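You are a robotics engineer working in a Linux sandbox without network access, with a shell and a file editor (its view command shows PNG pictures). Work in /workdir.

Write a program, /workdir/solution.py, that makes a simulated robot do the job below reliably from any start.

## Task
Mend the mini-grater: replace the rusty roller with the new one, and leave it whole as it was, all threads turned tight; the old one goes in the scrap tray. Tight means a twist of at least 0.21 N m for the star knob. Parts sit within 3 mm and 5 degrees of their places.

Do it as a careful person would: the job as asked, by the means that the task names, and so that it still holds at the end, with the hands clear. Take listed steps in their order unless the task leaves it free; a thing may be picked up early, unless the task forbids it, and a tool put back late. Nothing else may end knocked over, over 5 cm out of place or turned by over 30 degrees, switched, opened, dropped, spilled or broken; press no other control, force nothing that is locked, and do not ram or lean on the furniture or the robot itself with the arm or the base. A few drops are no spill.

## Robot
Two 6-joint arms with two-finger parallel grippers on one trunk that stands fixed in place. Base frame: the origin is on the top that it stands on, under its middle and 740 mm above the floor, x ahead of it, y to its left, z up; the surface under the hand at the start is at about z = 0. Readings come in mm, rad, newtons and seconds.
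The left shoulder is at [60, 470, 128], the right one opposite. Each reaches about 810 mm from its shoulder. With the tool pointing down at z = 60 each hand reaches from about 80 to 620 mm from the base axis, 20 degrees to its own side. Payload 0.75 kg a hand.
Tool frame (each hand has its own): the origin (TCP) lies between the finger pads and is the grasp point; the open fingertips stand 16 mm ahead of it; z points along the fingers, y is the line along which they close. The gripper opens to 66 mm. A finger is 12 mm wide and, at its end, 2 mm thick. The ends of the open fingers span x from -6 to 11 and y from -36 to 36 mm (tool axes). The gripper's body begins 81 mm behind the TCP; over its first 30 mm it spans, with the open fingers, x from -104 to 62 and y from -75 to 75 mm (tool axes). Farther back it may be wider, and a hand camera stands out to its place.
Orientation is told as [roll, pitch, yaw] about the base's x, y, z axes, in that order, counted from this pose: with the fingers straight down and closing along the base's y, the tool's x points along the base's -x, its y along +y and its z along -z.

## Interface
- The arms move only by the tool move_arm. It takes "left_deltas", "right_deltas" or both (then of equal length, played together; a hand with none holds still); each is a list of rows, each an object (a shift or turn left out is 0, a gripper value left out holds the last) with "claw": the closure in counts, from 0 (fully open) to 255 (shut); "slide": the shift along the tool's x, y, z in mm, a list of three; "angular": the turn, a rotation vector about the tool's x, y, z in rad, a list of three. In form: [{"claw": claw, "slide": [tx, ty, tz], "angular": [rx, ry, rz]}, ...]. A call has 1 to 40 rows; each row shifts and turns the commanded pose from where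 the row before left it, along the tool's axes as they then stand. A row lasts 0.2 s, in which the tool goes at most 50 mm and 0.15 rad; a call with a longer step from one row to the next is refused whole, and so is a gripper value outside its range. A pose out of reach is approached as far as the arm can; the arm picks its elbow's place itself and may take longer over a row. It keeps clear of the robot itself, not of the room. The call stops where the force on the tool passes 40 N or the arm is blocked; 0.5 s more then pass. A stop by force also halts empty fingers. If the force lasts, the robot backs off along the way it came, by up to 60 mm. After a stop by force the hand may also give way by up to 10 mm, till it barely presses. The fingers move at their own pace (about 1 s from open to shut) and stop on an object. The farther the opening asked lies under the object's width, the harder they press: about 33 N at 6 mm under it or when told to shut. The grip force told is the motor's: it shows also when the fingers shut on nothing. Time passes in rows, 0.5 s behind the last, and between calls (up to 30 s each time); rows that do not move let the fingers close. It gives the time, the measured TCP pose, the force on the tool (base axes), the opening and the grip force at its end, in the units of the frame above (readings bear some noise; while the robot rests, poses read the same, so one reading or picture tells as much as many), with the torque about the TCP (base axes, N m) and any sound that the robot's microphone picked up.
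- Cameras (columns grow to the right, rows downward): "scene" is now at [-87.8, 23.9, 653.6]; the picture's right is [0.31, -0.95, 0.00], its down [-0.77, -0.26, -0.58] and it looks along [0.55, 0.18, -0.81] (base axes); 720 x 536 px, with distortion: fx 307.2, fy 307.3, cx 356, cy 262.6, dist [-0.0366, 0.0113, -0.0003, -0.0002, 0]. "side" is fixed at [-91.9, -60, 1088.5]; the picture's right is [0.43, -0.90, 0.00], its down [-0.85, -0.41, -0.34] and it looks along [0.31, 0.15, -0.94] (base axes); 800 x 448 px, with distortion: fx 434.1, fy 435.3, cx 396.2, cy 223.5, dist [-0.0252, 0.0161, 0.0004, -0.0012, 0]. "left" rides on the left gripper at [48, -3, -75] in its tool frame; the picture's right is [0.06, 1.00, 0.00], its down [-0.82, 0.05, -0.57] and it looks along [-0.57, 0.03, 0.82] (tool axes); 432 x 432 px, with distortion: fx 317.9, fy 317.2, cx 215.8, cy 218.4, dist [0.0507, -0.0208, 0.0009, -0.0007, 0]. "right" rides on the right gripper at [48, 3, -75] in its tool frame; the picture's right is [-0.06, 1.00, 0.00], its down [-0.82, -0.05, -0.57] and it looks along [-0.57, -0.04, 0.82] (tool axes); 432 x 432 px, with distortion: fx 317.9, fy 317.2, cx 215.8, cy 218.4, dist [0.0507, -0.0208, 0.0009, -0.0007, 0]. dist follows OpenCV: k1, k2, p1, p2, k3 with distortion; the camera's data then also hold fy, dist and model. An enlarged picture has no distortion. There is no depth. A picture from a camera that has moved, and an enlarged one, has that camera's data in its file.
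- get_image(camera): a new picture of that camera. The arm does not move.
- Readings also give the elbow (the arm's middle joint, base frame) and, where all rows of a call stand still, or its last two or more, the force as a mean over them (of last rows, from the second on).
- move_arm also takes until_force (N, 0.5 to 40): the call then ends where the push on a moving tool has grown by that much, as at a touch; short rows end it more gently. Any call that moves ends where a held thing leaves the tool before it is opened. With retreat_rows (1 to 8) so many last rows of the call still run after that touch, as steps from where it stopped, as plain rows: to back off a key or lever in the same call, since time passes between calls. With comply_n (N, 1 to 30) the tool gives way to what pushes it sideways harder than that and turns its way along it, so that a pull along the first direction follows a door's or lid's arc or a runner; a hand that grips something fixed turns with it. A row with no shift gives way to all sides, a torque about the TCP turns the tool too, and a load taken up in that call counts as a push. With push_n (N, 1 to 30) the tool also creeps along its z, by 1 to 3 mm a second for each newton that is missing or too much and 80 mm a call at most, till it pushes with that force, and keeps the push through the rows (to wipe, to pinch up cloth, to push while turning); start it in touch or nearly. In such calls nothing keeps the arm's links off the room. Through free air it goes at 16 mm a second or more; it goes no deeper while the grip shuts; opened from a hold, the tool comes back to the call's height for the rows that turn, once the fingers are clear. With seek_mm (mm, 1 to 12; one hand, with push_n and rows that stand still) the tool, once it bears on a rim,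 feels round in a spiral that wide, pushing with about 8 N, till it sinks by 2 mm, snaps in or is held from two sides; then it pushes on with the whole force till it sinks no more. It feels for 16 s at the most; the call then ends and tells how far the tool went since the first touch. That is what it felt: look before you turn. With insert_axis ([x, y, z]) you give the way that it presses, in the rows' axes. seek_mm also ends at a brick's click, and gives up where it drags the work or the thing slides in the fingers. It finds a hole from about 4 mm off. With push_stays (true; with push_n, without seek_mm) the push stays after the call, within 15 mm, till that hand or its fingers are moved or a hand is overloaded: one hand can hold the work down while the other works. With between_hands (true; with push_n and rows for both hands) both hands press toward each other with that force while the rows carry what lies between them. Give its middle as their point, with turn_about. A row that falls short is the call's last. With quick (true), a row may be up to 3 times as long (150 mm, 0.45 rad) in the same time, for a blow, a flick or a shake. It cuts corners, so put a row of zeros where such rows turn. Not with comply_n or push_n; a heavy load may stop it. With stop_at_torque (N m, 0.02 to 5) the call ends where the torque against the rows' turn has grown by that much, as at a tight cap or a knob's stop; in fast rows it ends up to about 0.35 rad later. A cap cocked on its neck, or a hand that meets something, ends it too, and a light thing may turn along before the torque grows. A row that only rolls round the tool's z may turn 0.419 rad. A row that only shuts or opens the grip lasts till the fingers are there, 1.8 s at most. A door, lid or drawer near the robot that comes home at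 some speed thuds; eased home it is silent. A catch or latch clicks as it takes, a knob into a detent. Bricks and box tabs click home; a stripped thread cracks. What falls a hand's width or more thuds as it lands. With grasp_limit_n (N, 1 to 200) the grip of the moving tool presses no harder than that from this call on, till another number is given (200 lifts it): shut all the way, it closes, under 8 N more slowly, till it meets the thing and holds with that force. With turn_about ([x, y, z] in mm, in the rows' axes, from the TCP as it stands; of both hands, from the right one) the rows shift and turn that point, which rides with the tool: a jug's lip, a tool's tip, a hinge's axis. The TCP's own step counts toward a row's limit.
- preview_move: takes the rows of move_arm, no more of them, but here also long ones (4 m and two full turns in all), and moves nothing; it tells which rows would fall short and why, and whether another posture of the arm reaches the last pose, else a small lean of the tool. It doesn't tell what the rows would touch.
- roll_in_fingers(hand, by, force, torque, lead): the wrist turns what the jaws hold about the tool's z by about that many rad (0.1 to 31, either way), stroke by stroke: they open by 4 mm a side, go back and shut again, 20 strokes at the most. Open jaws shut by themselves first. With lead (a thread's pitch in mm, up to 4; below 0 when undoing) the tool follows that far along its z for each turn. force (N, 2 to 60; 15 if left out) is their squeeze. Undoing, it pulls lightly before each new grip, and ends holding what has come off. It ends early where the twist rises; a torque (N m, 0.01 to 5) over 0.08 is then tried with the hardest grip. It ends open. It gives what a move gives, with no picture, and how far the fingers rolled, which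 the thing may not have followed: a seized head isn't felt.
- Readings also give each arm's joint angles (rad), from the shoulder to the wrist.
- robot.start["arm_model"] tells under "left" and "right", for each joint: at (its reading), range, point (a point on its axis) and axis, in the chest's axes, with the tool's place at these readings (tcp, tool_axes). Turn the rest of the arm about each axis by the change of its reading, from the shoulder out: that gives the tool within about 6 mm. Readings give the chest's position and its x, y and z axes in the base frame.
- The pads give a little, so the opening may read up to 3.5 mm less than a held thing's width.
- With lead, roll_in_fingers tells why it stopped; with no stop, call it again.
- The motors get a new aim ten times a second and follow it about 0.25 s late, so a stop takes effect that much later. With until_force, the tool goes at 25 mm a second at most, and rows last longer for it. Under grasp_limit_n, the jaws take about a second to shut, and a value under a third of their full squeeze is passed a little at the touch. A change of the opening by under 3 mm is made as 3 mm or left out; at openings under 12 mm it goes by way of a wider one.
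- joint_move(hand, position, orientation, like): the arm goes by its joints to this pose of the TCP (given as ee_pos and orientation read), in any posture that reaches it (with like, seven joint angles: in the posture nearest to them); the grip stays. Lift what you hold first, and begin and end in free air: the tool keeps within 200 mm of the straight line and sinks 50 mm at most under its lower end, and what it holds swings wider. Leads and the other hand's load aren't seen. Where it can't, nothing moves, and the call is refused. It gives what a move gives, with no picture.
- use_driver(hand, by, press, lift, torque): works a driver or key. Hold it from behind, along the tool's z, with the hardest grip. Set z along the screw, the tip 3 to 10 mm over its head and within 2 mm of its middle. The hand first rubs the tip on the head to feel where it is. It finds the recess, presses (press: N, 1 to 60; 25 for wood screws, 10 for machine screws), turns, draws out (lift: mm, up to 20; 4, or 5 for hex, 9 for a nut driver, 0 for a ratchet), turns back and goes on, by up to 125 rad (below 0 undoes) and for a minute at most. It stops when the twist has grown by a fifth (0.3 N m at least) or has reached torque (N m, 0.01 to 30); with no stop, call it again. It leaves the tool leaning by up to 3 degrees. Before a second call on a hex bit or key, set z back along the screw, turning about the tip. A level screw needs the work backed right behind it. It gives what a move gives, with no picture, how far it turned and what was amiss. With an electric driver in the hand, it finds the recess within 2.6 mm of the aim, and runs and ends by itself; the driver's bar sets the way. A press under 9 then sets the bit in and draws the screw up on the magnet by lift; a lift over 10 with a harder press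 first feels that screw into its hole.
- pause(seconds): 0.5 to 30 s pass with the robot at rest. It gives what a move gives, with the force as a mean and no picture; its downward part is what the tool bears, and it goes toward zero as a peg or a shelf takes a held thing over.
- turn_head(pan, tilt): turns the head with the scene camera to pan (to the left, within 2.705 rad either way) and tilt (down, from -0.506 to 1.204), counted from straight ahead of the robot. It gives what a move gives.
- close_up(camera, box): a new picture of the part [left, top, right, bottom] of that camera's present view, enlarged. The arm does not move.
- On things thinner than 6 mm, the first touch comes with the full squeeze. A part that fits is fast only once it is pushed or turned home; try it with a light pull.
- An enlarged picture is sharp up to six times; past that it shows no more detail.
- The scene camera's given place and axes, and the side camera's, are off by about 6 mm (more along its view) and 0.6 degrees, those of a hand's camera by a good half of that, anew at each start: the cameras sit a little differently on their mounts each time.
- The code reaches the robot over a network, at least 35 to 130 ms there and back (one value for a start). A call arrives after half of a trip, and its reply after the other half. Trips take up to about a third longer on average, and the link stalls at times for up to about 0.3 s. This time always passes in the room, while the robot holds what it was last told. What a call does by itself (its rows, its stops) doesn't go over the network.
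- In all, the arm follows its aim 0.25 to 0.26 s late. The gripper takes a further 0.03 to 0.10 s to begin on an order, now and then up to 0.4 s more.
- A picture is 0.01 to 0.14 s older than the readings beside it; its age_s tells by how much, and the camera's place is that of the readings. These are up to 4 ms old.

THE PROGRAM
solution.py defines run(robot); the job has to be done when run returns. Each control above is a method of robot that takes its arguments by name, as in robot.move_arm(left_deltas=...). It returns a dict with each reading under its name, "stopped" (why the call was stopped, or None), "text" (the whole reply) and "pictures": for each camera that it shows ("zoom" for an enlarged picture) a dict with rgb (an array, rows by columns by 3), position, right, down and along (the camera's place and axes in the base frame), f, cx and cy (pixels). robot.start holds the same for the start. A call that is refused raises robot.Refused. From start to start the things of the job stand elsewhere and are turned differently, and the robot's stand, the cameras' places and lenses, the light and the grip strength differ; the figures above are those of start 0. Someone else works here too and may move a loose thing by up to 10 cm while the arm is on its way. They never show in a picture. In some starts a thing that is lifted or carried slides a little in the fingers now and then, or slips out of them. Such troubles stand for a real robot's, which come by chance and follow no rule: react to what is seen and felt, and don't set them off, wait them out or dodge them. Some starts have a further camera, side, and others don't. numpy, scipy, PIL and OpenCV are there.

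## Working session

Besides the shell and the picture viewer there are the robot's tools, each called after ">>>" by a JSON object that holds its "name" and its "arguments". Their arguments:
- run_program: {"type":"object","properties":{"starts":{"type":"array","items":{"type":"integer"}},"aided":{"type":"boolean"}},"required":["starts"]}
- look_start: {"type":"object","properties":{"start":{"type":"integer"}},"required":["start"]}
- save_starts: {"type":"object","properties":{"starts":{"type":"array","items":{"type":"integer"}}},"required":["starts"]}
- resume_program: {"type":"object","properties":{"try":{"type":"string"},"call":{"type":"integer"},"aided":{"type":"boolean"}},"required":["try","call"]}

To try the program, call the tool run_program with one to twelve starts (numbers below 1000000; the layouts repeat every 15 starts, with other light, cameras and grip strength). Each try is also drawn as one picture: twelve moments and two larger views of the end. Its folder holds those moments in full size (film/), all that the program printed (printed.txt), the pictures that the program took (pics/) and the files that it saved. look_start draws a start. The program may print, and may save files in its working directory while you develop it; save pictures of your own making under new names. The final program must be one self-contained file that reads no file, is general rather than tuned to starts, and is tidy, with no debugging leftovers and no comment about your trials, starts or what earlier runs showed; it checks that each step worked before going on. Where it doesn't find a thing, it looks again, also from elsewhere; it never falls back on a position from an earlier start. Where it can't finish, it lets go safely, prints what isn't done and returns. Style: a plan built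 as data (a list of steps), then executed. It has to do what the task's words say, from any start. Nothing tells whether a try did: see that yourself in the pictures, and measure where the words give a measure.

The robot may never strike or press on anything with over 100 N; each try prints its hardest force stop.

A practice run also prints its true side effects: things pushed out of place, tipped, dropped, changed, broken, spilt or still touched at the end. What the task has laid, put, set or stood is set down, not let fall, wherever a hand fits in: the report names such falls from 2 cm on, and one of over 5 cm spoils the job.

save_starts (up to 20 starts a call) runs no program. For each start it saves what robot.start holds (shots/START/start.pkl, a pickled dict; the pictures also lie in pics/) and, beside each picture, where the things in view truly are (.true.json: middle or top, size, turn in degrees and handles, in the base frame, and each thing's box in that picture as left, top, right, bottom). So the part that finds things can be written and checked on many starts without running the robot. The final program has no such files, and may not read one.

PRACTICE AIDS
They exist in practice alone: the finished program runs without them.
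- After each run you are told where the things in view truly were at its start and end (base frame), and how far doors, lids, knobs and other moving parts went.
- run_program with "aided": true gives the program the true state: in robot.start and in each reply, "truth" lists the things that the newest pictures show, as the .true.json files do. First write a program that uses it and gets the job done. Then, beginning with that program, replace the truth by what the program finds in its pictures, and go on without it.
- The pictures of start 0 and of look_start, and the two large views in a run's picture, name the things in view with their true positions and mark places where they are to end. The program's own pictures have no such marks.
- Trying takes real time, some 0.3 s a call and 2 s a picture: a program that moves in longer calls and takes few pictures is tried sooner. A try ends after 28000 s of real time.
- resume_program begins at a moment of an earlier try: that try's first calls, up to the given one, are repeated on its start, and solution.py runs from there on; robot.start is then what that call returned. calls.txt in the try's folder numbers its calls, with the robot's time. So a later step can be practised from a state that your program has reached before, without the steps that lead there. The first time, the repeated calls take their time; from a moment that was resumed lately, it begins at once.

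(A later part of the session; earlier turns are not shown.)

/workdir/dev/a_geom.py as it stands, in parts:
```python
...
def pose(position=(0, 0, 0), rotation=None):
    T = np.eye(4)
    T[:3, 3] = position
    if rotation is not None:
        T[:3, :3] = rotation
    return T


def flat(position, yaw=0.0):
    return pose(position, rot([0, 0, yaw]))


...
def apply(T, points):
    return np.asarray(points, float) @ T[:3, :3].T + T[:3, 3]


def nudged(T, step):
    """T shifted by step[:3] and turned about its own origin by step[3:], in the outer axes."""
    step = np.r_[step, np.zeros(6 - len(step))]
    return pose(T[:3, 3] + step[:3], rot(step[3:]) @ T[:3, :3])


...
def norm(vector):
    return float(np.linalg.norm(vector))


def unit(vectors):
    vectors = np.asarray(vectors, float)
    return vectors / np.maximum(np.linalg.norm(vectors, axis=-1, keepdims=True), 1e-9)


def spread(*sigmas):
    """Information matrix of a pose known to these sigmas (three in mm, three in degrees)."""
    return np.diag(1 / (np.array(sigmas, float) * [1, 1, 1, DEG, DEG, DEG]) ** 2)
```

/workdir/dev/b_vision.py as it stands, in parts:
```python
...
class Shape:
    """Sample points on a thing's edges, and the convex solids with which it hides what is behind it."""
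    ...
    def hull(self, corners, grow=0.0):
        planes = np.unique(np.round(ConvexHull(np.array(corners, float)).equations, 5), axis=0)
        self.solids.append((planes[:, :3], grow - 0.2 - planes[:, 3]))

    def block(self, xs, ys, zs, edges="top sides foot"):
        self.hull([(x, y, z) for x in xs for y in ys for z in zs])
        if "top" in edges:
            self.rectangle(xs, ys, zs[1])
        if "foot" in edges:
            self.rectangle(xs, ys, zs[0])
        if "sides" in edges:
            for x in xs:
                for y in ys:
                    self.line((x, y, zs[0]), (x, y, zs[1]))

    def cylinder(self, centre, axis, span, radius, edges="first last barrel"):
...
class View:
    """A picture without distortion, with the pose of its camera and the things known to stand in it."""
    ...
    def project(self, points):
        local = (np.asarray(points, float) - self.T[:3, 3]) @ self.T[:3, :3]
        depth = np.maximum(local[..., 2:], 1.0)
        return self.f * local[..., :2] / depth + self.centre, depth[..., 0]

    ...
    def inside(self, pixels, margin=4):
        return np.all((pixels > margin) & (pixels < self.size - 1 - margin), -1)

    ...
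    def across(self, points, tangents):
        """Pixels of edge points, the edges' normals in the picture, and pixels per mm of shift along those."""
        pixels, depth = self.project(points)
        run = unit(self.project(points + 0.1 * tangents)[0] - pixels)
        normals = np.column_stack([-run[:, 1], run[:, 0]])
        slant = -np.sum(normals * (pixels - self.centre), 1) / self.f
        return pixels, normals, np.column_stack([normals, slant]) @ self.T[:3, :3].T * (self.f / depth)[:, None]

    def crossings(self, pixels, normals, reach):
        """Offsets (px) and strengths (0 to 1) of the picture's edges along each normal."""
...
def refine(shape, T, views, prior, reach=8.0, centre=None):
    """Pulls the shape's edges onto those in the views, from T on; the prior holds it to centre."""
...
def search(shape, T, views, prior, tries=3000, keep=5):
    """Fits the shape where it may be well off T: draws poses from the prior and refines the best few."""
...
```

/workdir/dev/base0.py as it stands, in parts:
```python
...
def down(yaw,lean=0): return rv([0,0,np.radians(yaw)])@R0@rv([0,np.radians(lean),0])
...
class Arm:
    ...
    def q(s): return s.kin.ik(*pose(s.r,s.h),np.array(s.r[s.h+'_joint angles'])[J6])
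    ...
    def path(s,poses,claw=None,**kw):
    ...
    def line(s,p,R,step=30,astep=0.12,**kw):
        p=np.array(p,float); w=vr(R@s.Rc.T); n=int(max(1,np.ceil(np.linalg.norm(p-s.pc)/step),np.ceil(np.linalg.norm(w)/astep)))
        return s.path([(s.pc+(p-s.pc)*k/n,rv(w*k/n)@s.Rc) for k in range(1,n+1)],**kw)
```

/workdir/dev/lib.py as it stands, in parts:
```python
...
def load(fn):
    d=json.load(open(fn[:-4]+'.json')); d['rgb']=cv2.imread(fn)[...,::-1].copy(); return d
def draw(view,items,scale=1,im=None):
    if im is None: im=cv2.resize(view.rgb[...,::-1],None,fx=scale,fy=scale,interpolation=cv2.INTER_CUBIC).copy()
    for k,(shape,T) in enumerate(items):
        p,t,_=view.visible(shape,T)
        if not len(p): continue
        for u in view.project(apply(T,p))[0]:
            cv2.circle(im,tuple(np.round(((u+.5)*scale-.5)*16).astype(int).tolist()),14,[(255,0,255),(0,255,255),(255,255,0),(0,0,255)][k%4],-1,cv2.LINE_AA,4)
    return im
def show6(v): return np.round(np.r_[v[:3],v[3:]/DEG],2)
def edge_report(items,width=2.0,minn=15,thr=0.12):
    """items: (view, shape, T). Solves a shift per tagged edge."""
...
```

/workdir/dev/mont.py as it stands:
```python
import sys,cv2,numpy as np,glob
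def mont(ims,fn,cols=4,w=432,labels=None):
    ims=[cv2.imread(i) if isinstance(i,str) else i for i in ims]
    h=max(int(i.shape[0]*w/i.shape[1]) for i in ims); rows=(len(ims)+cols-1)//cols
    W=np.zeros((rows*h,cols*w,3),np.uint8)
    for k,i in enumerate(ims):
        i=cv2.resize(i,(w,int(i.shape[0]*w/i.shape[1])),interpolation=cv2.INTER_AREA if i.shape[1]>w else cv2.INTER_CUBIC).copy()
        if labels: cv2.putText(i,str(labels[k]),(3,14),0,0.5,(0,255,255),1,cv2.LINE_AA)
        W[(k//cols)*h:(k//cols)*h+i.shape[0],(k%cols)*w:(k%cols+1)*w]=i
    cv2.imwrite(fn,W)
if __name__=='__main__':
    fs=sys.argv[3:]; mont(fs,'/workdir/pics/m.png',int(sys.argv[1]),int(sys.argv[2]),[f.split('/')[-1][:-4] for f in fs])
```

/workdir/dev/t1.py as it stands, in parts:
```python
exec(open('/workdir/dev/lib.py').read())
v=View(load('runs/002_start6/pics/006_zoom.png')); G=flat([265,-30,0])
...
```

```bash
cd /workdir; cat > dev/t2.py <<'E'
exec(open('/workdir/dev/lib.py').read())
def frame():
    s=Shape(4)
    s.block((-50,135),(-115,115),(12,24),'top foot')
    for k in (1,-1):
        s.block((-22,22),sorted((k*42,k*100)),(24,81),'sides foot')
    s.cylinder((85,0,62),1,(-55,50),36,'')
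    s.cylinder((85,0,62),1,(-72,-55),38,'')
    s.block((20,110),(50,70),(24,90),'')
    s.hull([(x,y,z) for y in (-40,40) for x,z in ((-46,24),(0,24),(0,50),(-46,28))])
    s.block((-28,28),(-102,102),(81,91))
    s.block((-26,26),(-102,102),(91,93),'top')
    s.block((-26,26),(-42,42),(93,165),'top sides')
    for k in (1,-1): s.cylinder((0,k*88,0),2,(102,114),16.5,'')
    return s
def fingers(w):
    s=Shape()
    for k in (1,-1): s.hull([(x,k*(w/2+y),z) for x,y,z in [(-6,0,16),(11,0,16),(-6,3,16),(11,3,16),(-22,0,-60),(22,0,-60),(-22,38,-60),(22,38,-60)]],1)
    return s
if __name__=='__main__':
    S=frame(); G=flat([265,20,0]); items=[]; ims=[]
    for run in ('006_start0','006_start15'):
      for e in pickle.load(open(f'runs/{run}/log.pkl','rb')):
        v=View(e['pic']); H=pose(*e['pose']); v.screens=[(fingers(66),H)]
        # prior: turn about the camera
        A=np.eye(6); d=G[:3,3]-H[:3,3]; A[:3,3:]=np.cross(d,np.eye(3))
        C=A@np.linalg.inv(spread(6,6,6,3,3,3))@A.T
        f=search(S,G,[v],np.linalg.inv(C))
        Ht=G@inv(f.T)@H
        print(e['h'],H[:3,3],'%.2f'%f.score,f.count,show6(gap(Ht,H)),'sd',show6(np.sqrt(np.diag(np.linalg.inv(f.information)))))
        if f.score>.45: items.append((v,S,f.T))
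        ims.append(draw(v,[(S,f.T)]))
    edge_report(items); mont(ims[11:22],'pics/m.png',4,432)
E
time python3 dev/t2.py
```

```text
left [222.8 112.2 252.5] 0.82 457 [-3.54  0.67  2.69 -0.3  -0.23 -2.7 ] sd [0.24 0.35 0.91 0.2  0.15 0.11]
left [248.6 109.1 208.9] 0.87 378 [-4.36  1.25  2.88 -0.38 -0.32 -2.73] sd [0.17 0.31 0.78 0.19 0.12 0.09]
left [263.3 108.5 159.8] 0.88 217 [-4.28  1.23  1.58 -0.22 -0.97 -2.8 ] sd [0.26 0.21 0.53 0.15 0.12 0.1 ]
left [265.9 108.4 155.4] 0.94 275 [-0.19  2.99  1.84 -0.77 -0.49 -2.81] sd [0.23 0.14 0.28 0.11 0.14 0.11]
left [265.9 108.4 154.3] 0.91 351 [ 3.31  0.9   2.24 -0.69 -0.49 -2.76] sd [0.22 0.16 0.26 0.12 0.09 0.1 ]
left [266.1 108.  194.5] 0.90 365 [ 3.08  1.45  2.94 -1.   -0.51 -2.85] sd [0.26 0.18 0.32 0.13 0.11 0.11]
left [265.6  81.7 222.6] 0.85 235 [ 2.86  2.41  2.35 -2.14 -0.61 -2.85] sd [0.3  0.4  0.35 0.2  0.11 0.15]
left [266.2  51.4 221.6] 0.80 177 [ 1.74  4.95  8.29 -1.48 -0.07 -2.97] sd [0.36 0.5  0.36 0.17 0.13 0.17]
left [289.9 127.  210.9] 0.79 267 [ 5.16 -5.52  0.89 -0.68  0.37 -3.24] sd [0.59 0.2  0.67 0.19 0.29 0.21]
left [264.5 218.5 145.6] 0.75 301 [ 3.45  1.32  2.57 -1.02  0.19 -2.41] sd [0.33 0.53 0.75 0.25 0.19 0.16]
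left [264.8 218.6 104.9] 0.70 281 [ 3.11  2.32  3.1  -0.92  0.22 -2.48] sd [0.28 0.46 0.54 0.22 0.18 0.15]
right [225.4 -70.7 253.1] 0.76 480 [-1.82 15.84  0.75  1.15 -2.77 -0.82] sd [0.22 0.35 0.81 0.19 0.15 0.1 ]
right [248.7 -66.5 207.2] 0.85 320 [-3.66 14.4   0.81  1.42 -3.49 -0.51] sd [0.2  0.31 0.68 0.16 0.12 0.08]
right [258.3 -66.4 177.3] 0.85 267 [-3.25 14.44  0.62  1.29 -3.45 -0.25] sd [0.19 0.26 0.55 0.14 0.11 0.08]
right [268.1 -67.5 164.7] 0.85 254 [-3.5  16.19  0.43  0.99 -2.57 -0.03] sd [0.2  0.18 0.33 0.13 0.15 0.09]
right [265.5 -67.5 153.7] 0.90 331 [-6.29 13.95  0.55  1.32 -3.1   0.27] sd [0.2  0.17 0.16 0.1  0.09 0.09]
right [264.9 -68.3 194.3] 0.88 359 [-5.99 13.55  0.22  1.26 -3.17 -0.04] sd [0.23 0.19 0.32 0.13 0.1  0.1 ]
right [265.  -41.  224.8] 0.79 211 [-7.18 12.62  1.43  2.26 -3.32 -0.48] sd [0.23 0.69 0.4  0.23 0.11 0.12]
right [265.  -11.5 226.9] 0.83 202 [-8.43 12.08 -2.29  2.47 -3.02 -0.87] sd [0.21 0.38 0.39 0.13 0.1  0.11]
right [290.2 -90.5 210.4] 0.77 309 [-7.66  8.04  3.    1.71 -4.46 -0.39] sd [0.5  0.22 0.7  0.19 0.26 0.21]
right [ 263.1 -180.4  144.7] 0.79 300 [-1.9  16.29  5.87 -2.48 -2.31  1.29] sd [0.36 0.42 0.89 0.28 0.18 0.16]
right [ 264.4 -180.   104.3] 0.78 280 [-2.6  11.46  6.4  -1.88 -2.56  1.81] sd [0.31 0.37 0.66 0.27 0.18 0.15]
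left [224.9 111.9 252.4] 0.81 464 [-0.96 -3.71 -0.3  -0.79  0.02 -2.93] sd [0.22 0.36 0.89 0.2  0.14 0.1 ]
left [249.2 108.7 207.6] 0.89 386 [-1.31 -3.37 -0.19 -0.82 -0.11 -2.97] sd [0.15 0.31 0.72 0.18 0.11 0.09]
left [262.9 106.2 162.9] 0.87 221 [-2.14 -3.11 -1.27 -0.78 -0.95 -3.02] sd [0.28 0.22 0.54 0.13 0.14 0.09]
left [266.  108.1 155.2] 0.94 280 [-1.04 -2.58 -1.   -0.94 -0.18 -3.08] sd [0.23 0.13 0.25 0.1  0.14 0.1 ]
left [265.7 108.  154.2] 0.89 339 [-1.05 -2.6  -0.63 -0.53 -0.26 -2.97] sd [0.22 0.15 0.24 0.11 0.09 0.09]
left [265.2 108.6 192.6] 0.94 367 [-1.13 -2.44 -0.59 -0.73 -0.23 -3.14] sd [0.24 0.17 0.3  0.12 0.1  0.1 ]
left [265.6  82.7 222.2] 0.89 234 [-1.75 -1.21 -0.51 -1.51 -0.35 -3.08] sd [0.28 0.38 0.36 0.19 0.11 0.14]
left [265.3  52.1 223.4] 0.80 175 [-2.47  3.34  3.26 -2.58  0.2  -3.34] sd [0.33 0.63 0.34 0.22 0.12 0.16]
left [290.7 127.7 211.2] 0.86 260 [ 0.98 -2.9  -1.73 -0.73  0.56 -3.35] sd [0.57 0.2  0.62 0.18 0.26 0.21]
left [264.8 219.  146.2] 0.68 295 [ 3.36 -5.06  5.3   2.32  0.24 -4.18] sd [0.36 0.53 0.93 0.27 0.21 0.17]
left [264.9 219.2 106.2] 0.69 278 [ 0.02 -0.57  0.22 -0.76  0.61 -3.15] sd [0.27 0.46 0.51 0.22 0.18 0.15]
right [224.4 -70.  254. ] 0.77 515 [-4.12 14.41  5.98  1.42 -3.28 -0.84] sd [0.22 0.32 0.66 0.17 0.15 0.1 ]
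right [248.3 -67.5 208.4] 0.88 346 [-5.58 13.55  6.18  1.65 -3.85 -0.57] sd [0.19 0.31 0.68 0.16 0.12 0.08]
right [258.3 -66.2 177.2] 0.91 278 [-5.76 13.08  6.81  1.62 -3.91 -0.25] sd [0.19 0.25 0.54 0.14 0.11 0.08]
right [268.1 -68.1 163.5] 0.88 258 [-4.85 13.75  6.1   1.4  -2.69 -0.13] sd [0.2  0.18 0.31 0.12 0.15 0.09]
right [265.8 -67.6 154.9] 0.92 342 [-5.88 11.56  6.23  1.54 -2.86  0.21] sd [0.21 0.17 0.19 0.1  0.09 0.09]
right [264.9 -68.3 194.9] 0.92 367 [-5.53 11.23  6.3   1.56 -2.9  -0.13] sd [0.23 0.18 0.33 0.12 0.1  0.1 ]
right [265.1 -41.4 223.3] 0.85 214 [-5.99  9.36  4.9   2.6  -2.86 -0.38] sd [0.22 0.65 0.39 0.22 0.1  0.11]
right [265.8 -11.8 225.5] 0.85 202 [-8.06 10.46  3.62  2.72 -2.77 -0.93] sd [0.21 0.4  0.41 0.13 0.1  0.1 ]
right [290.5 -90.1 210.7] 0.80 314 [-2.64  8.53  6.47  1.2  -2.4  -0.3 ] sd [0.54 0.22 0.66 0.18 0.26 0.2 ]
right [ 264.8 -180.2  144.7] 0.83 305 [-1.43 12.64 10.62 -1.61 -2.17  1.16] sd [0.36 0.43 0.92 0.29 0.17 0.16]
right [ 265.8 -179.4  104.9] 0.77 284 [-2.28  9.23 12.42 -1.48 -2.27  1.75] sd [0.32 0.39 0.72 0.28 0.18 0.15]
line [ 135. -115.   24.] [135. 115.  24.] n 301 w 0.37 d [-0.34 -0.    0.05  0.  ]
line [135. 115.  24.] [-50. 115.  24.] n 748 w 0.53 d [ 0.    0.13 -0.29  0.  ]
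line [-50. 115.  24.] [ -50. -115.   24.] n 1662 w 0.56 d [-0.13 -0.   -0.89  0.  ]
line [-50. 115.  12.] [ -50. -115.   12.] n 342 w 0.56 d [ 0.97 -0.    0.87  0.  ]
line [ 22. 100.  24.] [-22. 100.  24.] n 133 w 0.63 d [-0.   -0.48 -1.1   0.  ]
line [-22. 100.  24.] [-22.  42.  24.] n 149 w 0.59 d [-0.72 -0.   -0.24  0.  ]
line [-22.  42.  24.] [-22.  42.  81.] n 75 w 0.21 d [-0.06 -1.31 -0.    0.  ]
line [-22. 100.  24.] [-22. 100.  81.] n 101 w 0.24 d [-0.98 -0.35 -0.    0.  ]
line [-22. -42.  24.] [ -22. -100.   24.] n 126 w 0.74 d [-0.86  0.   -0.19  0.  ]
line [ -22. -100.   24.] [ -22. -100.   81.] n 98 w 0.47 d [-0.71 -0.33 -0.    0.  ]
line [-22. -42.  24.] [-22. -42.  81.] n 49 w 0.47 d [-0.47  0.45  0.    0.  ]
line [  28. -102.   91.] [ 28. 102.  91.] n 707 w 0.55 d [ 0.52 -0.   -1.57  0.  ]
line [ 28. 102.  91.] [-28. 102.  91.] n 203 w 0.59 d [ 0.   -0.1  -0.13  0.  ]
line [-28. 102.  91.] [ -28. -102.   91.] n 990 w 0.52 d [ 0.08 -0.    1.56  0.  ]
line [-28. 102.  81.] [ -28. -102.   81.] n 532 w 0.75 d [-0.1  -0.    0.32  0.  ]
line [  26. -102.   93.] [ 26. 102.  93.] n 634 w 0.61 d [ 0.04 -0.    1.13  0.  ]
line [ 26. 102.  93.] [-26. 102.  93.] n 194 w 0.46 d [-0.    0.15 -0.01  0.  ]
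line [-26. 102.  93.] [ -26. -102.   93.] n 908 w 0.67 d [-0.16  0.   -0.97  0.  ]
line [ 26.  42. 165.] [-26.  42. 165.] n 296 w 0.61 d [-0.   -0.06  0.14  0.  ]
line [-26.  42. 165.] [-26. -42. 165.] n 520 w 0.52 d [ 0.04  0.   -0.13  0.  ]
line [-26.  42.  93.] [-26.  42. 165.] n 331 w 0.63 d [0.13 0.12 0.   0.  ]
line [135. 115.  12.] [-50. 115.  12.] n 424 w 0.70 d [ 0.   -0.12  0.34  0.  ]
line [ 22. 100.  24.] [ 22. 100.  81.] n 84 w 0.40 d [ 1.2  -0.38  0.    0.  ]
line [ 28. 102.  81.] [-28. 102.  81.] n 168 w 0.74 d [0.   0.23 0.03 0.  ]
line [-26. -42. 165.] [ 26. -42. 165.] n 306 w 0.59 d [-0.    0.01 -0.17  0.  ]
line [ -26. -102.   93.] [  26. -102.   93.] n 175 w 0.47 d [-0.    0.27 -1.57  0.  ]
line [ -28. -102.   91.] [  28. -102.   91.] n 154 w 0.57 d [-0.    0.38 -0.07  0.  ]
line [ -28. -102.   81.] [ -28. -102.   91.] n 24 w 0.62 d [-0.07  0.16  0.    0.  ]
line [ 26. -42.  93.] [ 26. -42. 165.] n 335 w 0.64 d [-0.04 -0.26 -0.    0.  ]
line [ -28. -102.   81.] [  28. -102.   81.] n 158 w 0.65 d [ 0.   -0.11 -0.27  0.  ]
line [  28. -102.   81.] [  28. -102.   91.] n 16 w 0.61 d [0.57 0.28 0.   0.  ]
line [ -50. -115.   12.] [ 135. -115.   12.] n 315 w 0.79 d [0.   0.23 0.35 0.  ]
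line [ -22. -100.   24.] [  22. -100.   24.] n 120 w 0.70 d [-0.    0.14 -1.09  0.  ]
line [  22. -100.   24.] [  22. -100.   81.] n 58 w 0.38 d [ 1.32 -0.28 -0.    0.  ]
line [  22. -100.   24.] [ 22. -42.  24.] n 28 w 0.43 d [-0.49  0.    0.05  0.  ]
real	0m20.323s
user	0m19.307s
sys	0m1.270s
```

View /workdir/pics/m.png

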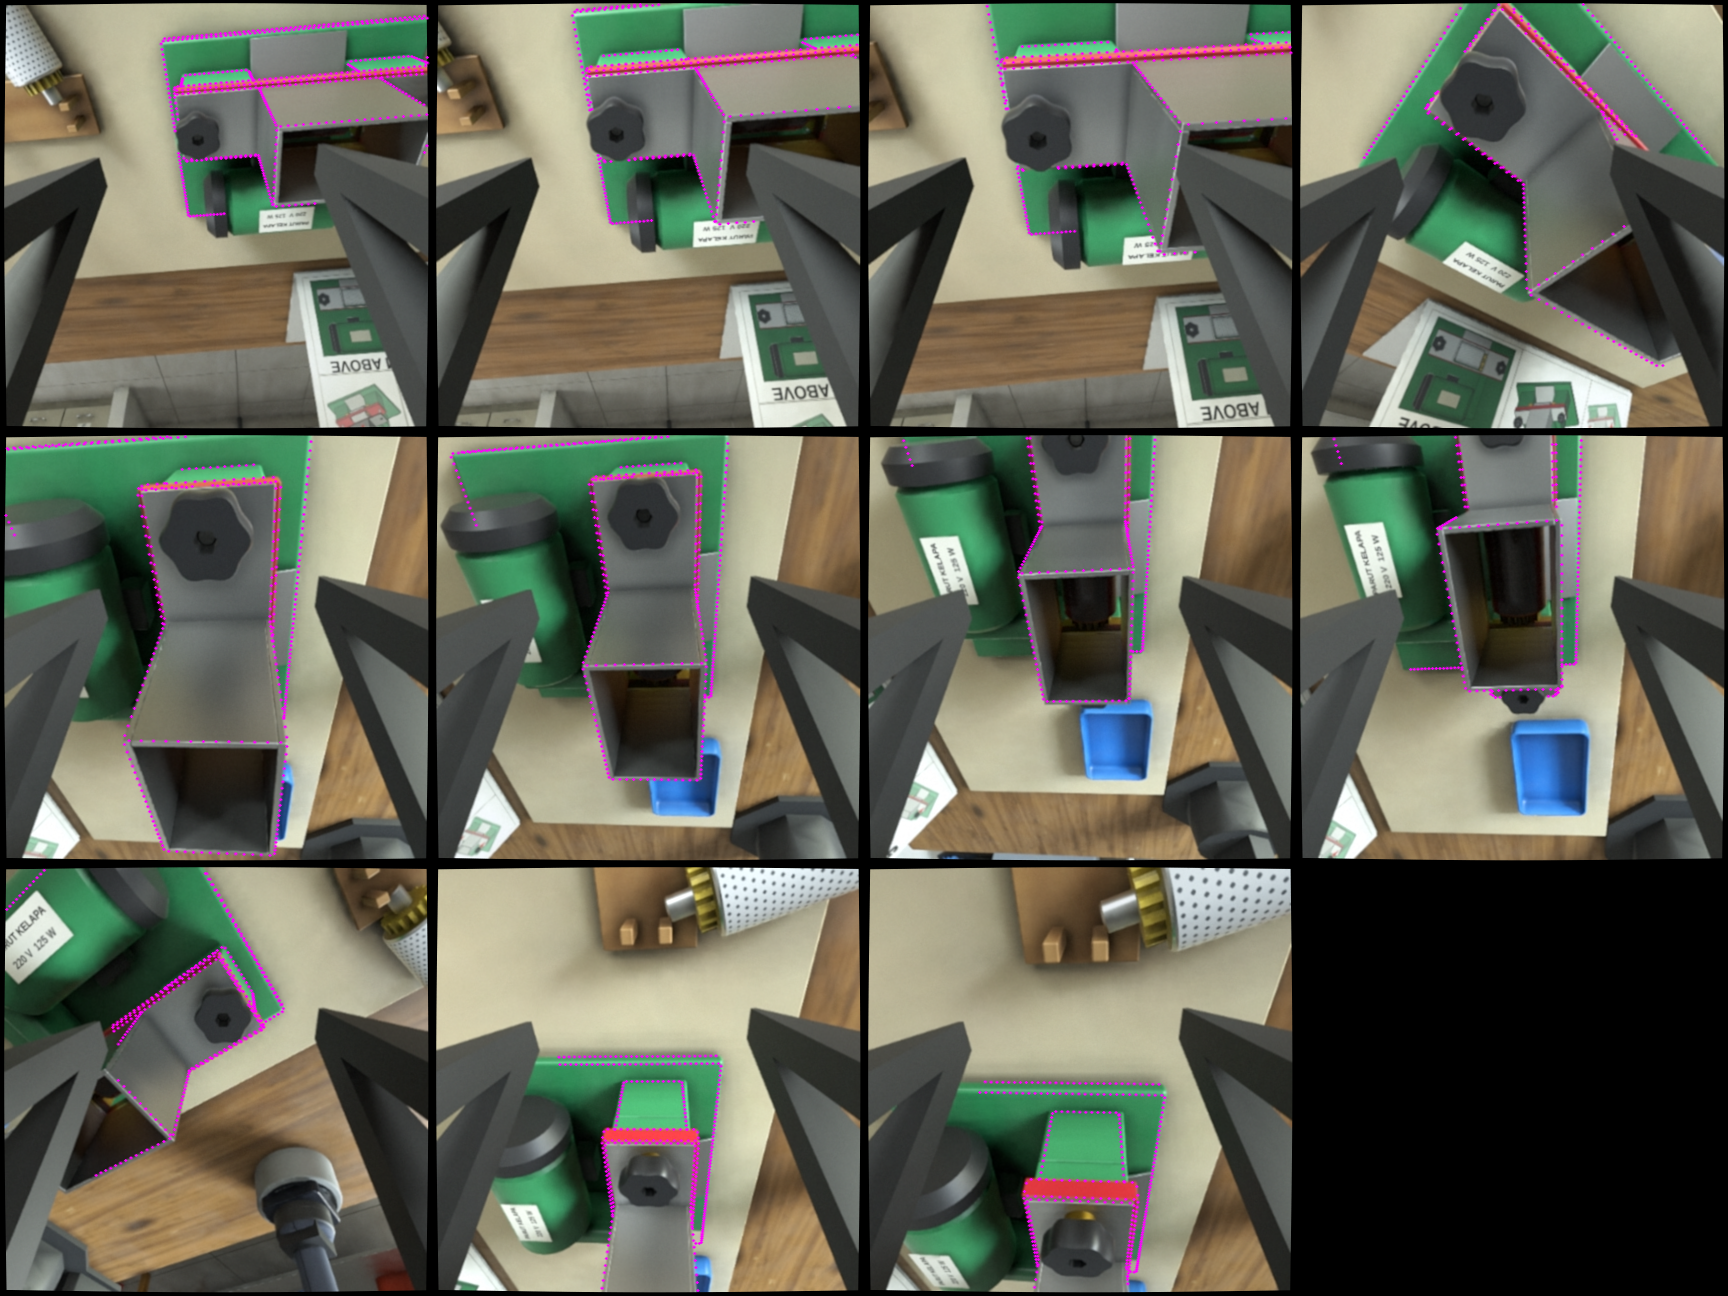

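```bash
cd /workdir; cat dev/base0.py > solution.py; cat >> solution.py <<'E'
def run(robot):
    log=[]
    A={h:Arm(robot,h) for h in ('left','right')}
    for h,s in (('left',1),('right',-1)):
        a=A[h]; a.line([300,s*330,300],down(0)); a.line([300,s*330,170],down(0,-10))
    for h,s in (('left',1),('right',-1)):
        a=A[h]
        for claw in (0,70,140,210,255):
            a.path([(a.pc,a.Rc)]*4,claw=claw)
            pic=robot.close_up(camera=h,box=[0,0,432,324])['pictures']['zoom']
            log.append(dict(h=a.h,pose=pose(a.r,a.h),w=a.r[h+'_width'],pic=pic,claw=claw)); print(h,claw,a.r[h+'_width'],a.r[h+'_gripper_force'],pic['rgb'].shape,pic['f'],pic['cx'],pic['cy'])
    pic=robot.close_up(camera=h,box=[0,0,432,432])['pictures']['zoom']; print(pic['rgb'].shape,pic['f'],pic['cx'],pic['cy'])
    pic=robot.close_up(camera=h,box=[100,100,200,200])['pictures']['zoom']; print(pic['rgb'].shape,pic['f'],pic['cx'],pic['cy'])
    pic=robot.close_up(camera='scene',box=[100,100,300,150])['pictures']['zoom']; print(pic['rgb'].shape,pic['f'],pic['cx'],pic['cy'])
    pickle.dump(log,open('log.pkl','wb'))
E
```

```text
(no output)
```

>>> {"name": "run_program", "arguments": {"starts": [0,1,2,3], "aided": true}}

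```text
start 0: the program ran to its end; ended at 26 s after 27 calls; force stops 0; side effects: none; picture: runs/007_start0/film.png
truly, at the start (base frame, mm): new roller middle [204.0, -208.0, 33.0], turned -163.0 degrees; red bearing clamp middle [265.0, 20.0, 86.0], turned -90.0 degrees; steel hopper middle [265.0, 20.0, 128.0], turned -90.0 degrees; star knob middle [265.0, 108.0, 104.0], turned -90.0 degrees; star knob middle [265.0, -68.0, 104.0], turned -90.0 degrees; rusty roller middle [266.0, 20.0, 74.0], turned -90.0 degrees; scrap tray top [245.0, 290.0, 16.0], turned -90.0 degrees; green grater frame middle [307.0, 20.0, 60.0], turned -90.0 degrees; roller rest middle [265.0, -230.0, 29.0], turned -90.0 degrees; beige work board middle [335.0, 20.0, 6.0], turned -90.0 degrees; scrap tray middle [245.0, 290.0, 25.0], turned -90.0 degrees
truly, at the end (base frame, mm): new roller middle [204.0, -208.0, 33.0], turned -163.0 degrees; red bearing clamp middle [265.0, 20.0, 86.0], turned -90.0 degrees; steel hopper middle [265.0, 20.0, 128.0], turned -90.0 degrees; star knob middle [265.0, 108.0, 104.0], turned -90.0 degrees; star knob middle [265.0, -68.0, 104.0], turned -90.0 degrees; rusty roller middle [266.0, 20.0, 74.0], turned -90.0 degrees; scrap tray top [245.0, 290.0, 16.0], turned -90.0 degrees; scrap tray middle [245.0, 290.0, 25.0], turned -90.0 degrees; roller rest middle [265.0, -230.0, 29.0], turned -90.0 degrees; green grater frame middle [307.0, 20.0, 60.0], turned -90.0 degrees; grater leaflet middle [635.0, 260.0, 133.0], turned -90.0 degrees; beige work board middle [335.0, 20.0, 6.0], turned -90.0 degrees
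left 0 66.0 0.1 (432, 432, 3) 324.0 215.4 220.3
left 70 48.0 0.1 (432, 432, 3) 324.0 215.4 220.3
left 140 30.0 0.0 (432, 432, 3) 324.0 215.4 220.3
left 210 12.0 0.0 (432, 432, 3) 324.0 215.4 220.3
left 255 0.0 25.2 (432, 432, 3) 324.0 215.4 220.3
right 0 66.0 0.0 (432, 432, 3) 324.0 215.4 220.3
right 70 48.0 0.0 (432, 432, 3) 324.0 215.4 220.3
right 140 30.0 0.2 (432, 432, 3) 324.0 215.4 220.3
right 210 12.0 0.2 (432, 432, 3) 324.0 215.4 220.3
right 255 0.0 26.7 (432, 432, 3) 324.0 215.4 220.3
(432, 432, 3) 323.0 215.4 218.6
(432, 432, 3) 1379.2 499.3 511.6
(540, 720, 3) 1073.0 916.7 758.6

start 1: the program ran to its end; ended at 22 s after 27 calls; force stops 0; side effects: none; picture: runs/007_start1/film.png
truly, at the start (base frame, mm): new roller middle [180.0, -172.0, 33.0], turned 163.0 degrees; red bearing clamp middle [265.0, 120.0, 86.0], turned -90.0 degrees; steel hopper middle [265.0, 120.0, 128.0], turned -90.0 degrees; star knob middle [265.0, 208.0, 104.0], turned -90.0 degrees; star knob middle [265.0, 32.0, 104.0], turned -90.0 degrees; rusty roller middle [266.0, 120.0, 74.0], turned -90.0 degrees; scrap tray top [245.0, 390.0, 16.0], turned -90.0 degrees; scrap tray middle [245.0, 390.0, 25.0], turned -90.0 degrees; grater leaflet middle [629.0, 409.0, 133.0], turned -88.0 degrees; green grater frame middle [307.0, 120.0, 60.0], turned -90.0 degrees; beige work board middle [335.0, 120.0, 6.0], turned -90.0 degrees
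truly, at the end (base frame, mm): new roller middle [180.0, -172.0, 33.0], turned 163.0 degrees; red bearing clamp middle [265.0, 120.0, 86.0], turned -90.0 degrees; steel hopper middle [265.0, 120.0, 128.0], turned -90.0 degrees; star knob middle [265.0, 208.0, 104.0], turned -90.0 degrees; star knob middle [265.0, 32.0, 104.0], turned -90.0 degrees; rusty roller middle [266.0, 120.0, 74.0], turned -90.0 degrees; scrap tray top [245.0, 390.0, 16.0], turned -90.0 degrees; scrap tray middle [245.0, 390.0, 25.0], turned -90.0 degrees; green grater frame middle [307.0, 120.0, 60.0], turned -90.0 degrees; roller rest middle [265.0, -130.0, 29.0], turned -90.0 degrees; beige work board middle [335.0, 120.0, 6.0], turned -90.0 degrees; grater leaflet middle [629.0, 409.0, 133.0], turned -88.0 degrees
left 0 66.0 0.1 (432, 432, 3) 324.0 215.4 220.3
left 70 48.0 0.0 (432, 432, 3) 324.0 215.4 220.3
left 140 30.0 0.0 (432, 432, 3) 324.0 215.4 220.3
left 210 12.0 0.0 (432, 432, 3) 324.0 215.4 220.3
left 255 0.0 25.3 (432, 432, 3) 324.0 215.4 220.3
right 0 66.0 0.1 (432, 432, 3) 324.0 215.4 220.3
right 70 48.0 0.1 (432, 432, 3) 324.0 215.4 220.3
right 140 30.0 0.0 (432, 432, 3) 324.0 215.4 220.3
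right 210 12.0 0.0 (432, 432, 3) 324.0 215.4 220.3
right 255 0.0 26.0 (432, 432, 3) 324.0 215.4 220.3
(432, 432, 3) 323.0 215.4 218.6
(432, 432, 3) 1379.2 499.3 511.6
(540, 720, 3) 1048.3 916.5 758.2

start 2: the program ran to its end; ended at 25 s after 27 calls; force stops 0; side effects: none; picture: runs/007_start2/film.png
truly, at the start (base frame, mm): new roller middle [205.0, -70.0, 33.0], turned 126.0 degrees; red bearing clamp middle [265.0, 120.0, 86.0], turned -90.0 degrees; steel hopper middle [265.0, 120.0, 128.0], turned -90.0 degrees; star knob middle [265.0, 208.0, 104.0], turned -90.0 degrees; star knob middle [265.0, 32.0, 104.0], turned -90.0 degrees; rusty roller middle [266.0, 120.0, 74.0], turned -90.0 degrees; scrap tray top [245.0, 390.0, 16.0], turned -90.0 degrees; scrap tray middle [245.0, 390.0, 25.0], turned -90.0 degrees; grater leaflet middle [621.0, 351.0, 133.0], turned -90.0 degrees; green grater frame middle [307.0, 120.0, 60.0], turned -90.0 degrees
truly, at the end (base frame, mm): new roller middle [205.0, -70.0, 33.0], turned 126.0 degrees; red bearing clamp middle [265.0, 120.0, 86.0], turned -90.0 degrees; steel hopper middle [265.0, 120.0, 128.0], turned -90.0 degrees; star knob middle [265.0, 208.0, 104.0], turned -90.0 degrees; star knob middle [265.0, 32.0, 104.0], turned -90.0 degrees; rusty roller middle [266.0, 120.0, 74.0], turned -90.0 degrees; scrap tray top [245.0, 390.0, 16.0], turned -90.0 degrees; scrap tray middle [245.0, 390.0, 25.0], turned -90.0 degrees; green grater frame middle [307.0, 120.0, 60.0], turned -90.0 degrees; roller rest middle [265.0, -130.0, 29.0], turned -90.0 degrees; beige work board middle [335.0, 120.0, 6.0], turned -90.0 degrees; grater leaflet middle [621.0, 351.0, 133.0],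 turned -90.0 degrees
left 0 66.0 0.2 (432, 432, 3) 324.0 215.4 220.3
left 70 48.0 0.1 (432, 432, 3) 324.0 215.4 220.3
left 140 30.0 0.1 (432, 432, 3) 324.0 215.4 220.3
left 210 12.0 0.1 (432, 432, 3) 324.0 215.4 220.3
left 255 0.0 25.8 (432, 432, 3) 324.0 215.4 220.3
right 0 66.0 0.0 (432, 432, 3) 324.0 215.4 220.3
right 70 48.0 0.2 (432, 432, 3) 324.0 215.4 220.3
right 140 30.0 0.1 (432, 432, 3) 324.0 215.4 220.3
right 210 12.0 0.0 (432, 432, 3) 324.0 215.4 220.3
right 255 0.0 25.7 (432, 432, 3) 324.0 215.4 220.3
(432, 432, 3) 323.0 215.4 218.6
(432, 432, 3) 1379.2 499.3 511.6
(540, 720, 3) 1067.2 916.6 758.4

start 3: the program ran to its end; ended at 24 s after 27 calls; force stops 0; side effects: none; picture: runs/007_start3/film.png
truly, at the start (base frame, mm): new roller middle [220.0, -265.0, 33.0], turned 86.0 degrees; red bearing clamp middle [265.0, -30.0, 86.0], turned -90.0 degrees; steel hopper middle [265.0, -30.0, 128.0], turned -90.0 degrees; star knob middle [265.0, 58.0, 104.0], turned -90.0 degrees; star knob middle [265.0, -118.0, 104.0], turned -90.0 degrees; rusty roller middle [266.0, -30.0, 74.0], turned -90.0 degrees; scrap tray top [245.0, 240.0, 16.0], turned -90.0 degrees; green grater frame middle [307.0, -30.0, 60.0], turned -90.0 degrees; beige work board middle [335.0, -30.0, 6.0], turned -90.0 degrees; scrap tray middle [245.0, 240.0, 25.0], turned -90.0 degrees; roller rest middle [265.0, -280.0, 29.0], turned -90.0 degrees; grater leaflet middle [635.0, 210.0, 133.0], turned -90.0 degrees
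truly, at the end (base frame, mm): new roller middle [220.0, -265.0, 33.0], turned 86.0 degrees; red bearing clamp middle [265.0, -30.0, 86.0], turned -90.0 degrees; steel hopper middle [265.0, -30.0, 128.0], turned -90.0 degrees; star knob middle [265.0, 58.0, 104.0], turned -90.0 degrees; star knob middle [265.0, -118.0, 104.0], turned -90.0 degrees; rusty roller middle [266.0, -30.0, 74.0], turned -90.0 degrees; scrap tray top [245.0, 240.0, 16.0], turned -90.0 degrees; roller rest middle [265.0, -280.0, 29.0], turned -90.0 degrees; scrap tray middle [245.0, 240.0, 25.0], turned -90.0 degrees; green grater frame middle [307.0, -30.0, 60.0], turned -90.0 degrees; beige work board middle [335.0, -30.0, 6.0], turned -90.0 degrees; grater leaflet middle [635.0, 210.0, 133.0], turned -90.0 degrees
left 0 66.0 0.1 (432, 432, 3) 324.0 215.4 220.3
left 70 48.0 0.0 (432, 432, 3) 324.0 215.4 220.3
left 140 29.9 0.1 (432, 432, 3) 324.0 215.4 220.3
left 210 12.1 0.1 (432, 432, 3) 324.0 215.4 220.3
left 255 0.0 25.7 (432, 432, 3) 324.0 215.4 220.3
right 0 66.0 0.1 (432, 432, 3) 324.0 215.4 220.3
right 70 48.0 0.0 (432, 432, 3) 324.0 215.4 220.3
right 140 29.9 0.1 (432, 432, 3) 324.0 215.4 220.3
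right 210 12.1 0.0 (432, 432, 3) 324.0 215.4 220.3
right 255 0.0 25.6 (432, 432, 3) 324.0 215.4 220.3
(432, 432, 3) 323.0 215.4 218.6
(432, 432, 3) 1379.2 499.3 511.6
(540, 720, 3) 1372.0 917.7 760.1
```

```bash
cd /workdir; cat > dev/t3.py <<'E'
exec(open('/workdir/dev/lib.py').read())
ims=[]
for s,h,cl in ((0,'left',(0,140,255)),(1,'right',(0,140,255))):
    for e in pickle.load(open(f'runs/007_start{s}/log.pkl','rb')):
        if e['h']==h and e['claw'] in cl:
            im=(255*(e['pic']['rgb'][...,::-1]/255)**.6).astype(np.uint8); ims.append(im)
mont(ims,'pics/m.png',3,560)
E
python3 dev/t3.py
```

```text
(no output)
```

View /workdir/pics/m.png

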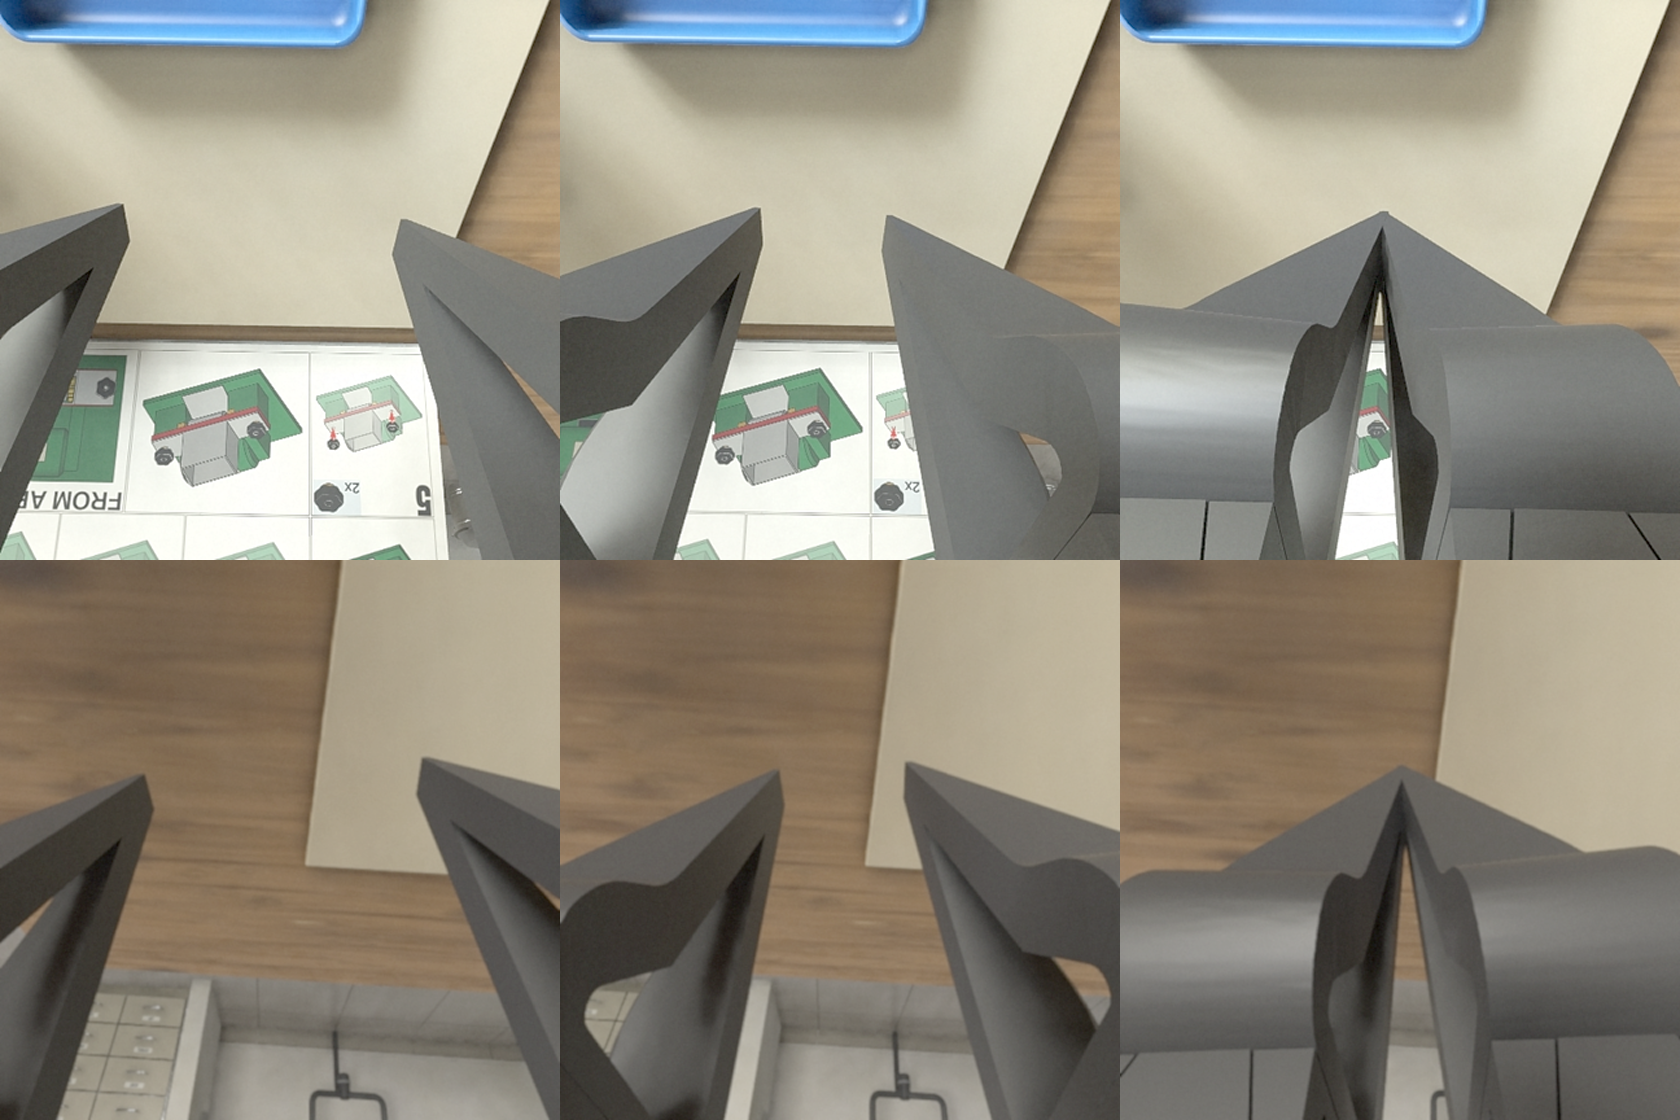

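```bash
cd /workdir; cat > dev/t3.py <<'E'
exec(open('/workdir/dev/lib.py').read())
from scipy.optimize import least_squares
L=[e for e in pickle.load(open('runs/007_start0/log.pkl','rb')) if e['h']=='left']
V={e['claw']:View(e['pic']) for e in L}; H=pose(*L[0]['pose'])
for e in L: V[e['claw']].T=inv(pose(*e['pose']))@V[e['claw']].told
k=560/432
obs={(0,-1):dict(A=(122,204),B=(129,239),O=(0,251),I=(0,535)),(140,-1):dict(A=(199,208),B=(202,243),O=(0,281),I=(118,560)),
(0,1):dict(A=(402,219),B=(393,255),O=(560,281),I=(510,560)),(140,1):dict(A=(328,215),B=(322,250),O=(560,326),I=(377,560))}
for s in (-1,1):
    def res(x):
        P=dict(A=x[:3],B=x[3:6],O=np.r_[x[6:8],-20],I=np.r_[x[8:10],-20]); r=[]
        for cl,w in ((0,66),(140,30)):
            U={n:V[cl].project(p+[0,s*w/2,0])[0] for n,p in P.items()}; o={n:(np.array(u)+.5)/k-.5 for n,u in obs[cl,s].items()}
            r+=list(U['A']-o['A'])+list(U['B']-o['B'])
            for a,b in ('AO','BI'):
                d=unit(U[b]-U[a]); q=o[b]-U[a]; r.append(d[0]*q[1]-d[1]*q[0])
        return np.array(r)
    o=least_squares(res,[5,0,16,-2,0,16,10,s*10,-10,0]); print(s,o.x,abs(o.fun).max())
E
python3 dev/t3.py
```

```text
-1 [ 5.94e+00 -4.66e+00  1.71e+01 -3.18e+00 -4.29e+00  1.68e+01 -3.06e+08 -6.79e+08 -1.24e+01 -5.99e+00] 0.4873770599384386
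1 [ 5.53 -3.9  18.3  -3.71 -4.37 17.06 11.87 17.24 -8.12 -2.82] 0.8027779035155049
```

```bash
cd /workdir; cat > dev/t3.py <<'E'
exec(open('/workdir/dev/lib.py').read())
from scipy.optimize import least_squares
def fingers(w,x):
    s=Shape(1.0)
    for k in (1,-1):
        P=lambda a,b,c:(a,k*(w/2+b),c)
        s.line(P(x[0],0,16),P(-x[0],0,16)); s.line(P(-x[0],x[1],16),P(x[2],x[3],-20)); s.line(P(x[4],x[5],16),P(x[6],x[7],-20))
    return s
x0=np.array([4.5,0,-9.5,1.5,4.5,1,10.7,21.5]); x=x0.copy()
D=[]
for st in range(4):
  for h in ('left','right'):
    L=[e for e in pickle.load(open(f'runs/007_start{st}/log.pkl','rb')) if e['h']==h][:4]
    vs=[]
    for e in L:
        v=View(e['pic']); v.T=inv(pose(*e['pose']))@v.told; vs.append((v,e['w']))
    D.append([vs,search(fingers(66,x),np.eye(4),[vs[0][0]],spread(4,4,4,.3,.3,.3)).T])
for it in range(8):
    obs=[]; wd=3 if it<4 else 1.2
    for n,(vs,T) in enumerate(D):
        for v,w in vs:
            s=fingers(w,x); px,nr,rate=v.across(apply(T,s.points),s.tangents@T[:3,:3].T)
            off,st=v.crossings(px,nr,8); wt=st**2*np.exp(-.5*(off/wd)**2); k=wt.argmax(1); i=np.arange(len(px))
            ok=(wt[i,k]>.2)&v.inside(px)
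            # fraction along each line
            tg=[t for t in s.tags]; ids=np.cumsum([0]+[tg[j]!=tg[j-1] for j in range(1,len(tg))]); fr=np.array([norm(s.points[j]-tg[j][1])/norm(np.subtract(tg[j][2],tg[j][1])) for j in i])
            obs.append((n,v,w,ids[ok],fr[ok],(px+nr*off[i,k][:,None])[ok],nr[ok]))
    def res(z):
        x=z[:8]; r=[(x-x0)*.3]
        for n,v,w,ids,fr,u,nr in obs:
            E=np.array([[[(a,k*(w/2+b),c) for a,b,c in l] for l in (((x[0],0,16),(-x[0],0,16)),((-x[0],x[1],16),(x[2],x[3],-20)),((x[4],x[5],16),(x[6],x[7],-20)))] for k in (1,-1)]).reshape(6,2,3)
            P=E[ids,0]*(1-fr[:,None])+E[ids,1]*fr[:,None]
            r.append(((v.project(apply(nudged(np.eye(4),z[8+6*n:14+6*n]),P))[0]-u)*nr).sum(1))
        Z=z[8:].reshape(-1,6); r.append((Z[:,3:]/(.35*DEG)).ravel()*2); r.append(Z[:,3:].mean(0)*3000)
        return np.concatenate(r)
    o=least_squares(res,np.r_[x,np.concatenate([gap(T,np.eye(4)) for _,T in D])],loss='soft_l1',f_scale=.5,max_nfev=6); x=o.x[:8]
    for n in range(len(D)): D[n][1]=nudged(np.eye(4),o.x[8+6*n:14+6*n])
print(x,np.median(abs(o.fun)))
for vs,T in D:
    fs=[refine(fingers(w,x),T,[v],spread(4,4,4,.35,.35,.35),centre=pose(T[:3,3])) for v,w in vs]
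    print(show6(gap(T,np.eye(4))),[round(f.score,2) for f in fs],*[f.T[:3,3]-T[:3,3] for f in fs])
E
python3 dev/t3.py
```

```text
[  1.11  -0.19 -16.21   3.18   6.66  -0.75  11.01  16.35] 0.3563038197399253
[-0.87 -4.37  6.74  1.1  -1.47 -0.62] [0.81, 0.82, 0.86, 0.91] [ 0.24 -0.07 -0.46] [ 0.14  0.01 -0.35] [ 0.24  0.04 -0.15] [0.13 0.04 0.34]
[ 3.27 -2.68  2.53 -0.26 -3.71 -0.35] [0.84, 0.85, 0.86, 0.89] [0.08 0.05 0.29] [0.08 0.07 0.5 ] [0.09 0.01 0.3 ] [0.09 0.06 0.36]
[ 1.1  -2.23  5.09  0.25 -3.38  0.18] [0.85, 0.82, 0.8, 0.88] [0.23 0.02 0.13] [ 0.06 -0.15  0.4 ] [-0.16 -0.18  0.64] [-0.28  0.15  1.39]
[-0.34  1.14  6.08  0.42 -2.7  -0.22] [0.84, 0.86, 0.88, 0.91] [ 0.09 -0.21  0.23] [0.02 0.04 0.07] [ 0.19  0.13 -0.08] [ 0.45  0.01 -0.16]
[ 3.22 -3.53  0.72  0.04 -3.49  0.41] [0.8, 0.79, 0.78, 0.81] [0.21 0.04 0.24] [0.07 0.03 0.52] [-0.04 -0.    0.86] [-0.15 -0.13  0.86]
[ 7.97  2.05 -2.57 -0.48 -2.33  0.09] [0.84, 0.87, 0.88, 0.88] [ 0.04  0.07 -0.06] [ 0.06 -0.04  0.23] [-0.04 -0.03  0.54] [-0.32 -0.01  1.25]
[-5.76 -2.57  6.53  0.2  -3.37  0.15] [0.87, 0.85, 0.86, 0.91] [ 0.02 -0.01  0.35] [0.26 0.07 0.44] [ 0.43  0.   -0.14] [-0.51  0.03  1.34]
[-0.52 -4.6   9.    1.19 -2.1  -0.06] [0.82, 0.83, 0.86, 0.86] [ 0.28 -0.13 -0.58] [ 0.23 -0.08 -0.54] [ 0.57 -0.09 -0.74] [-0.47 -0.21  1.66]
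```

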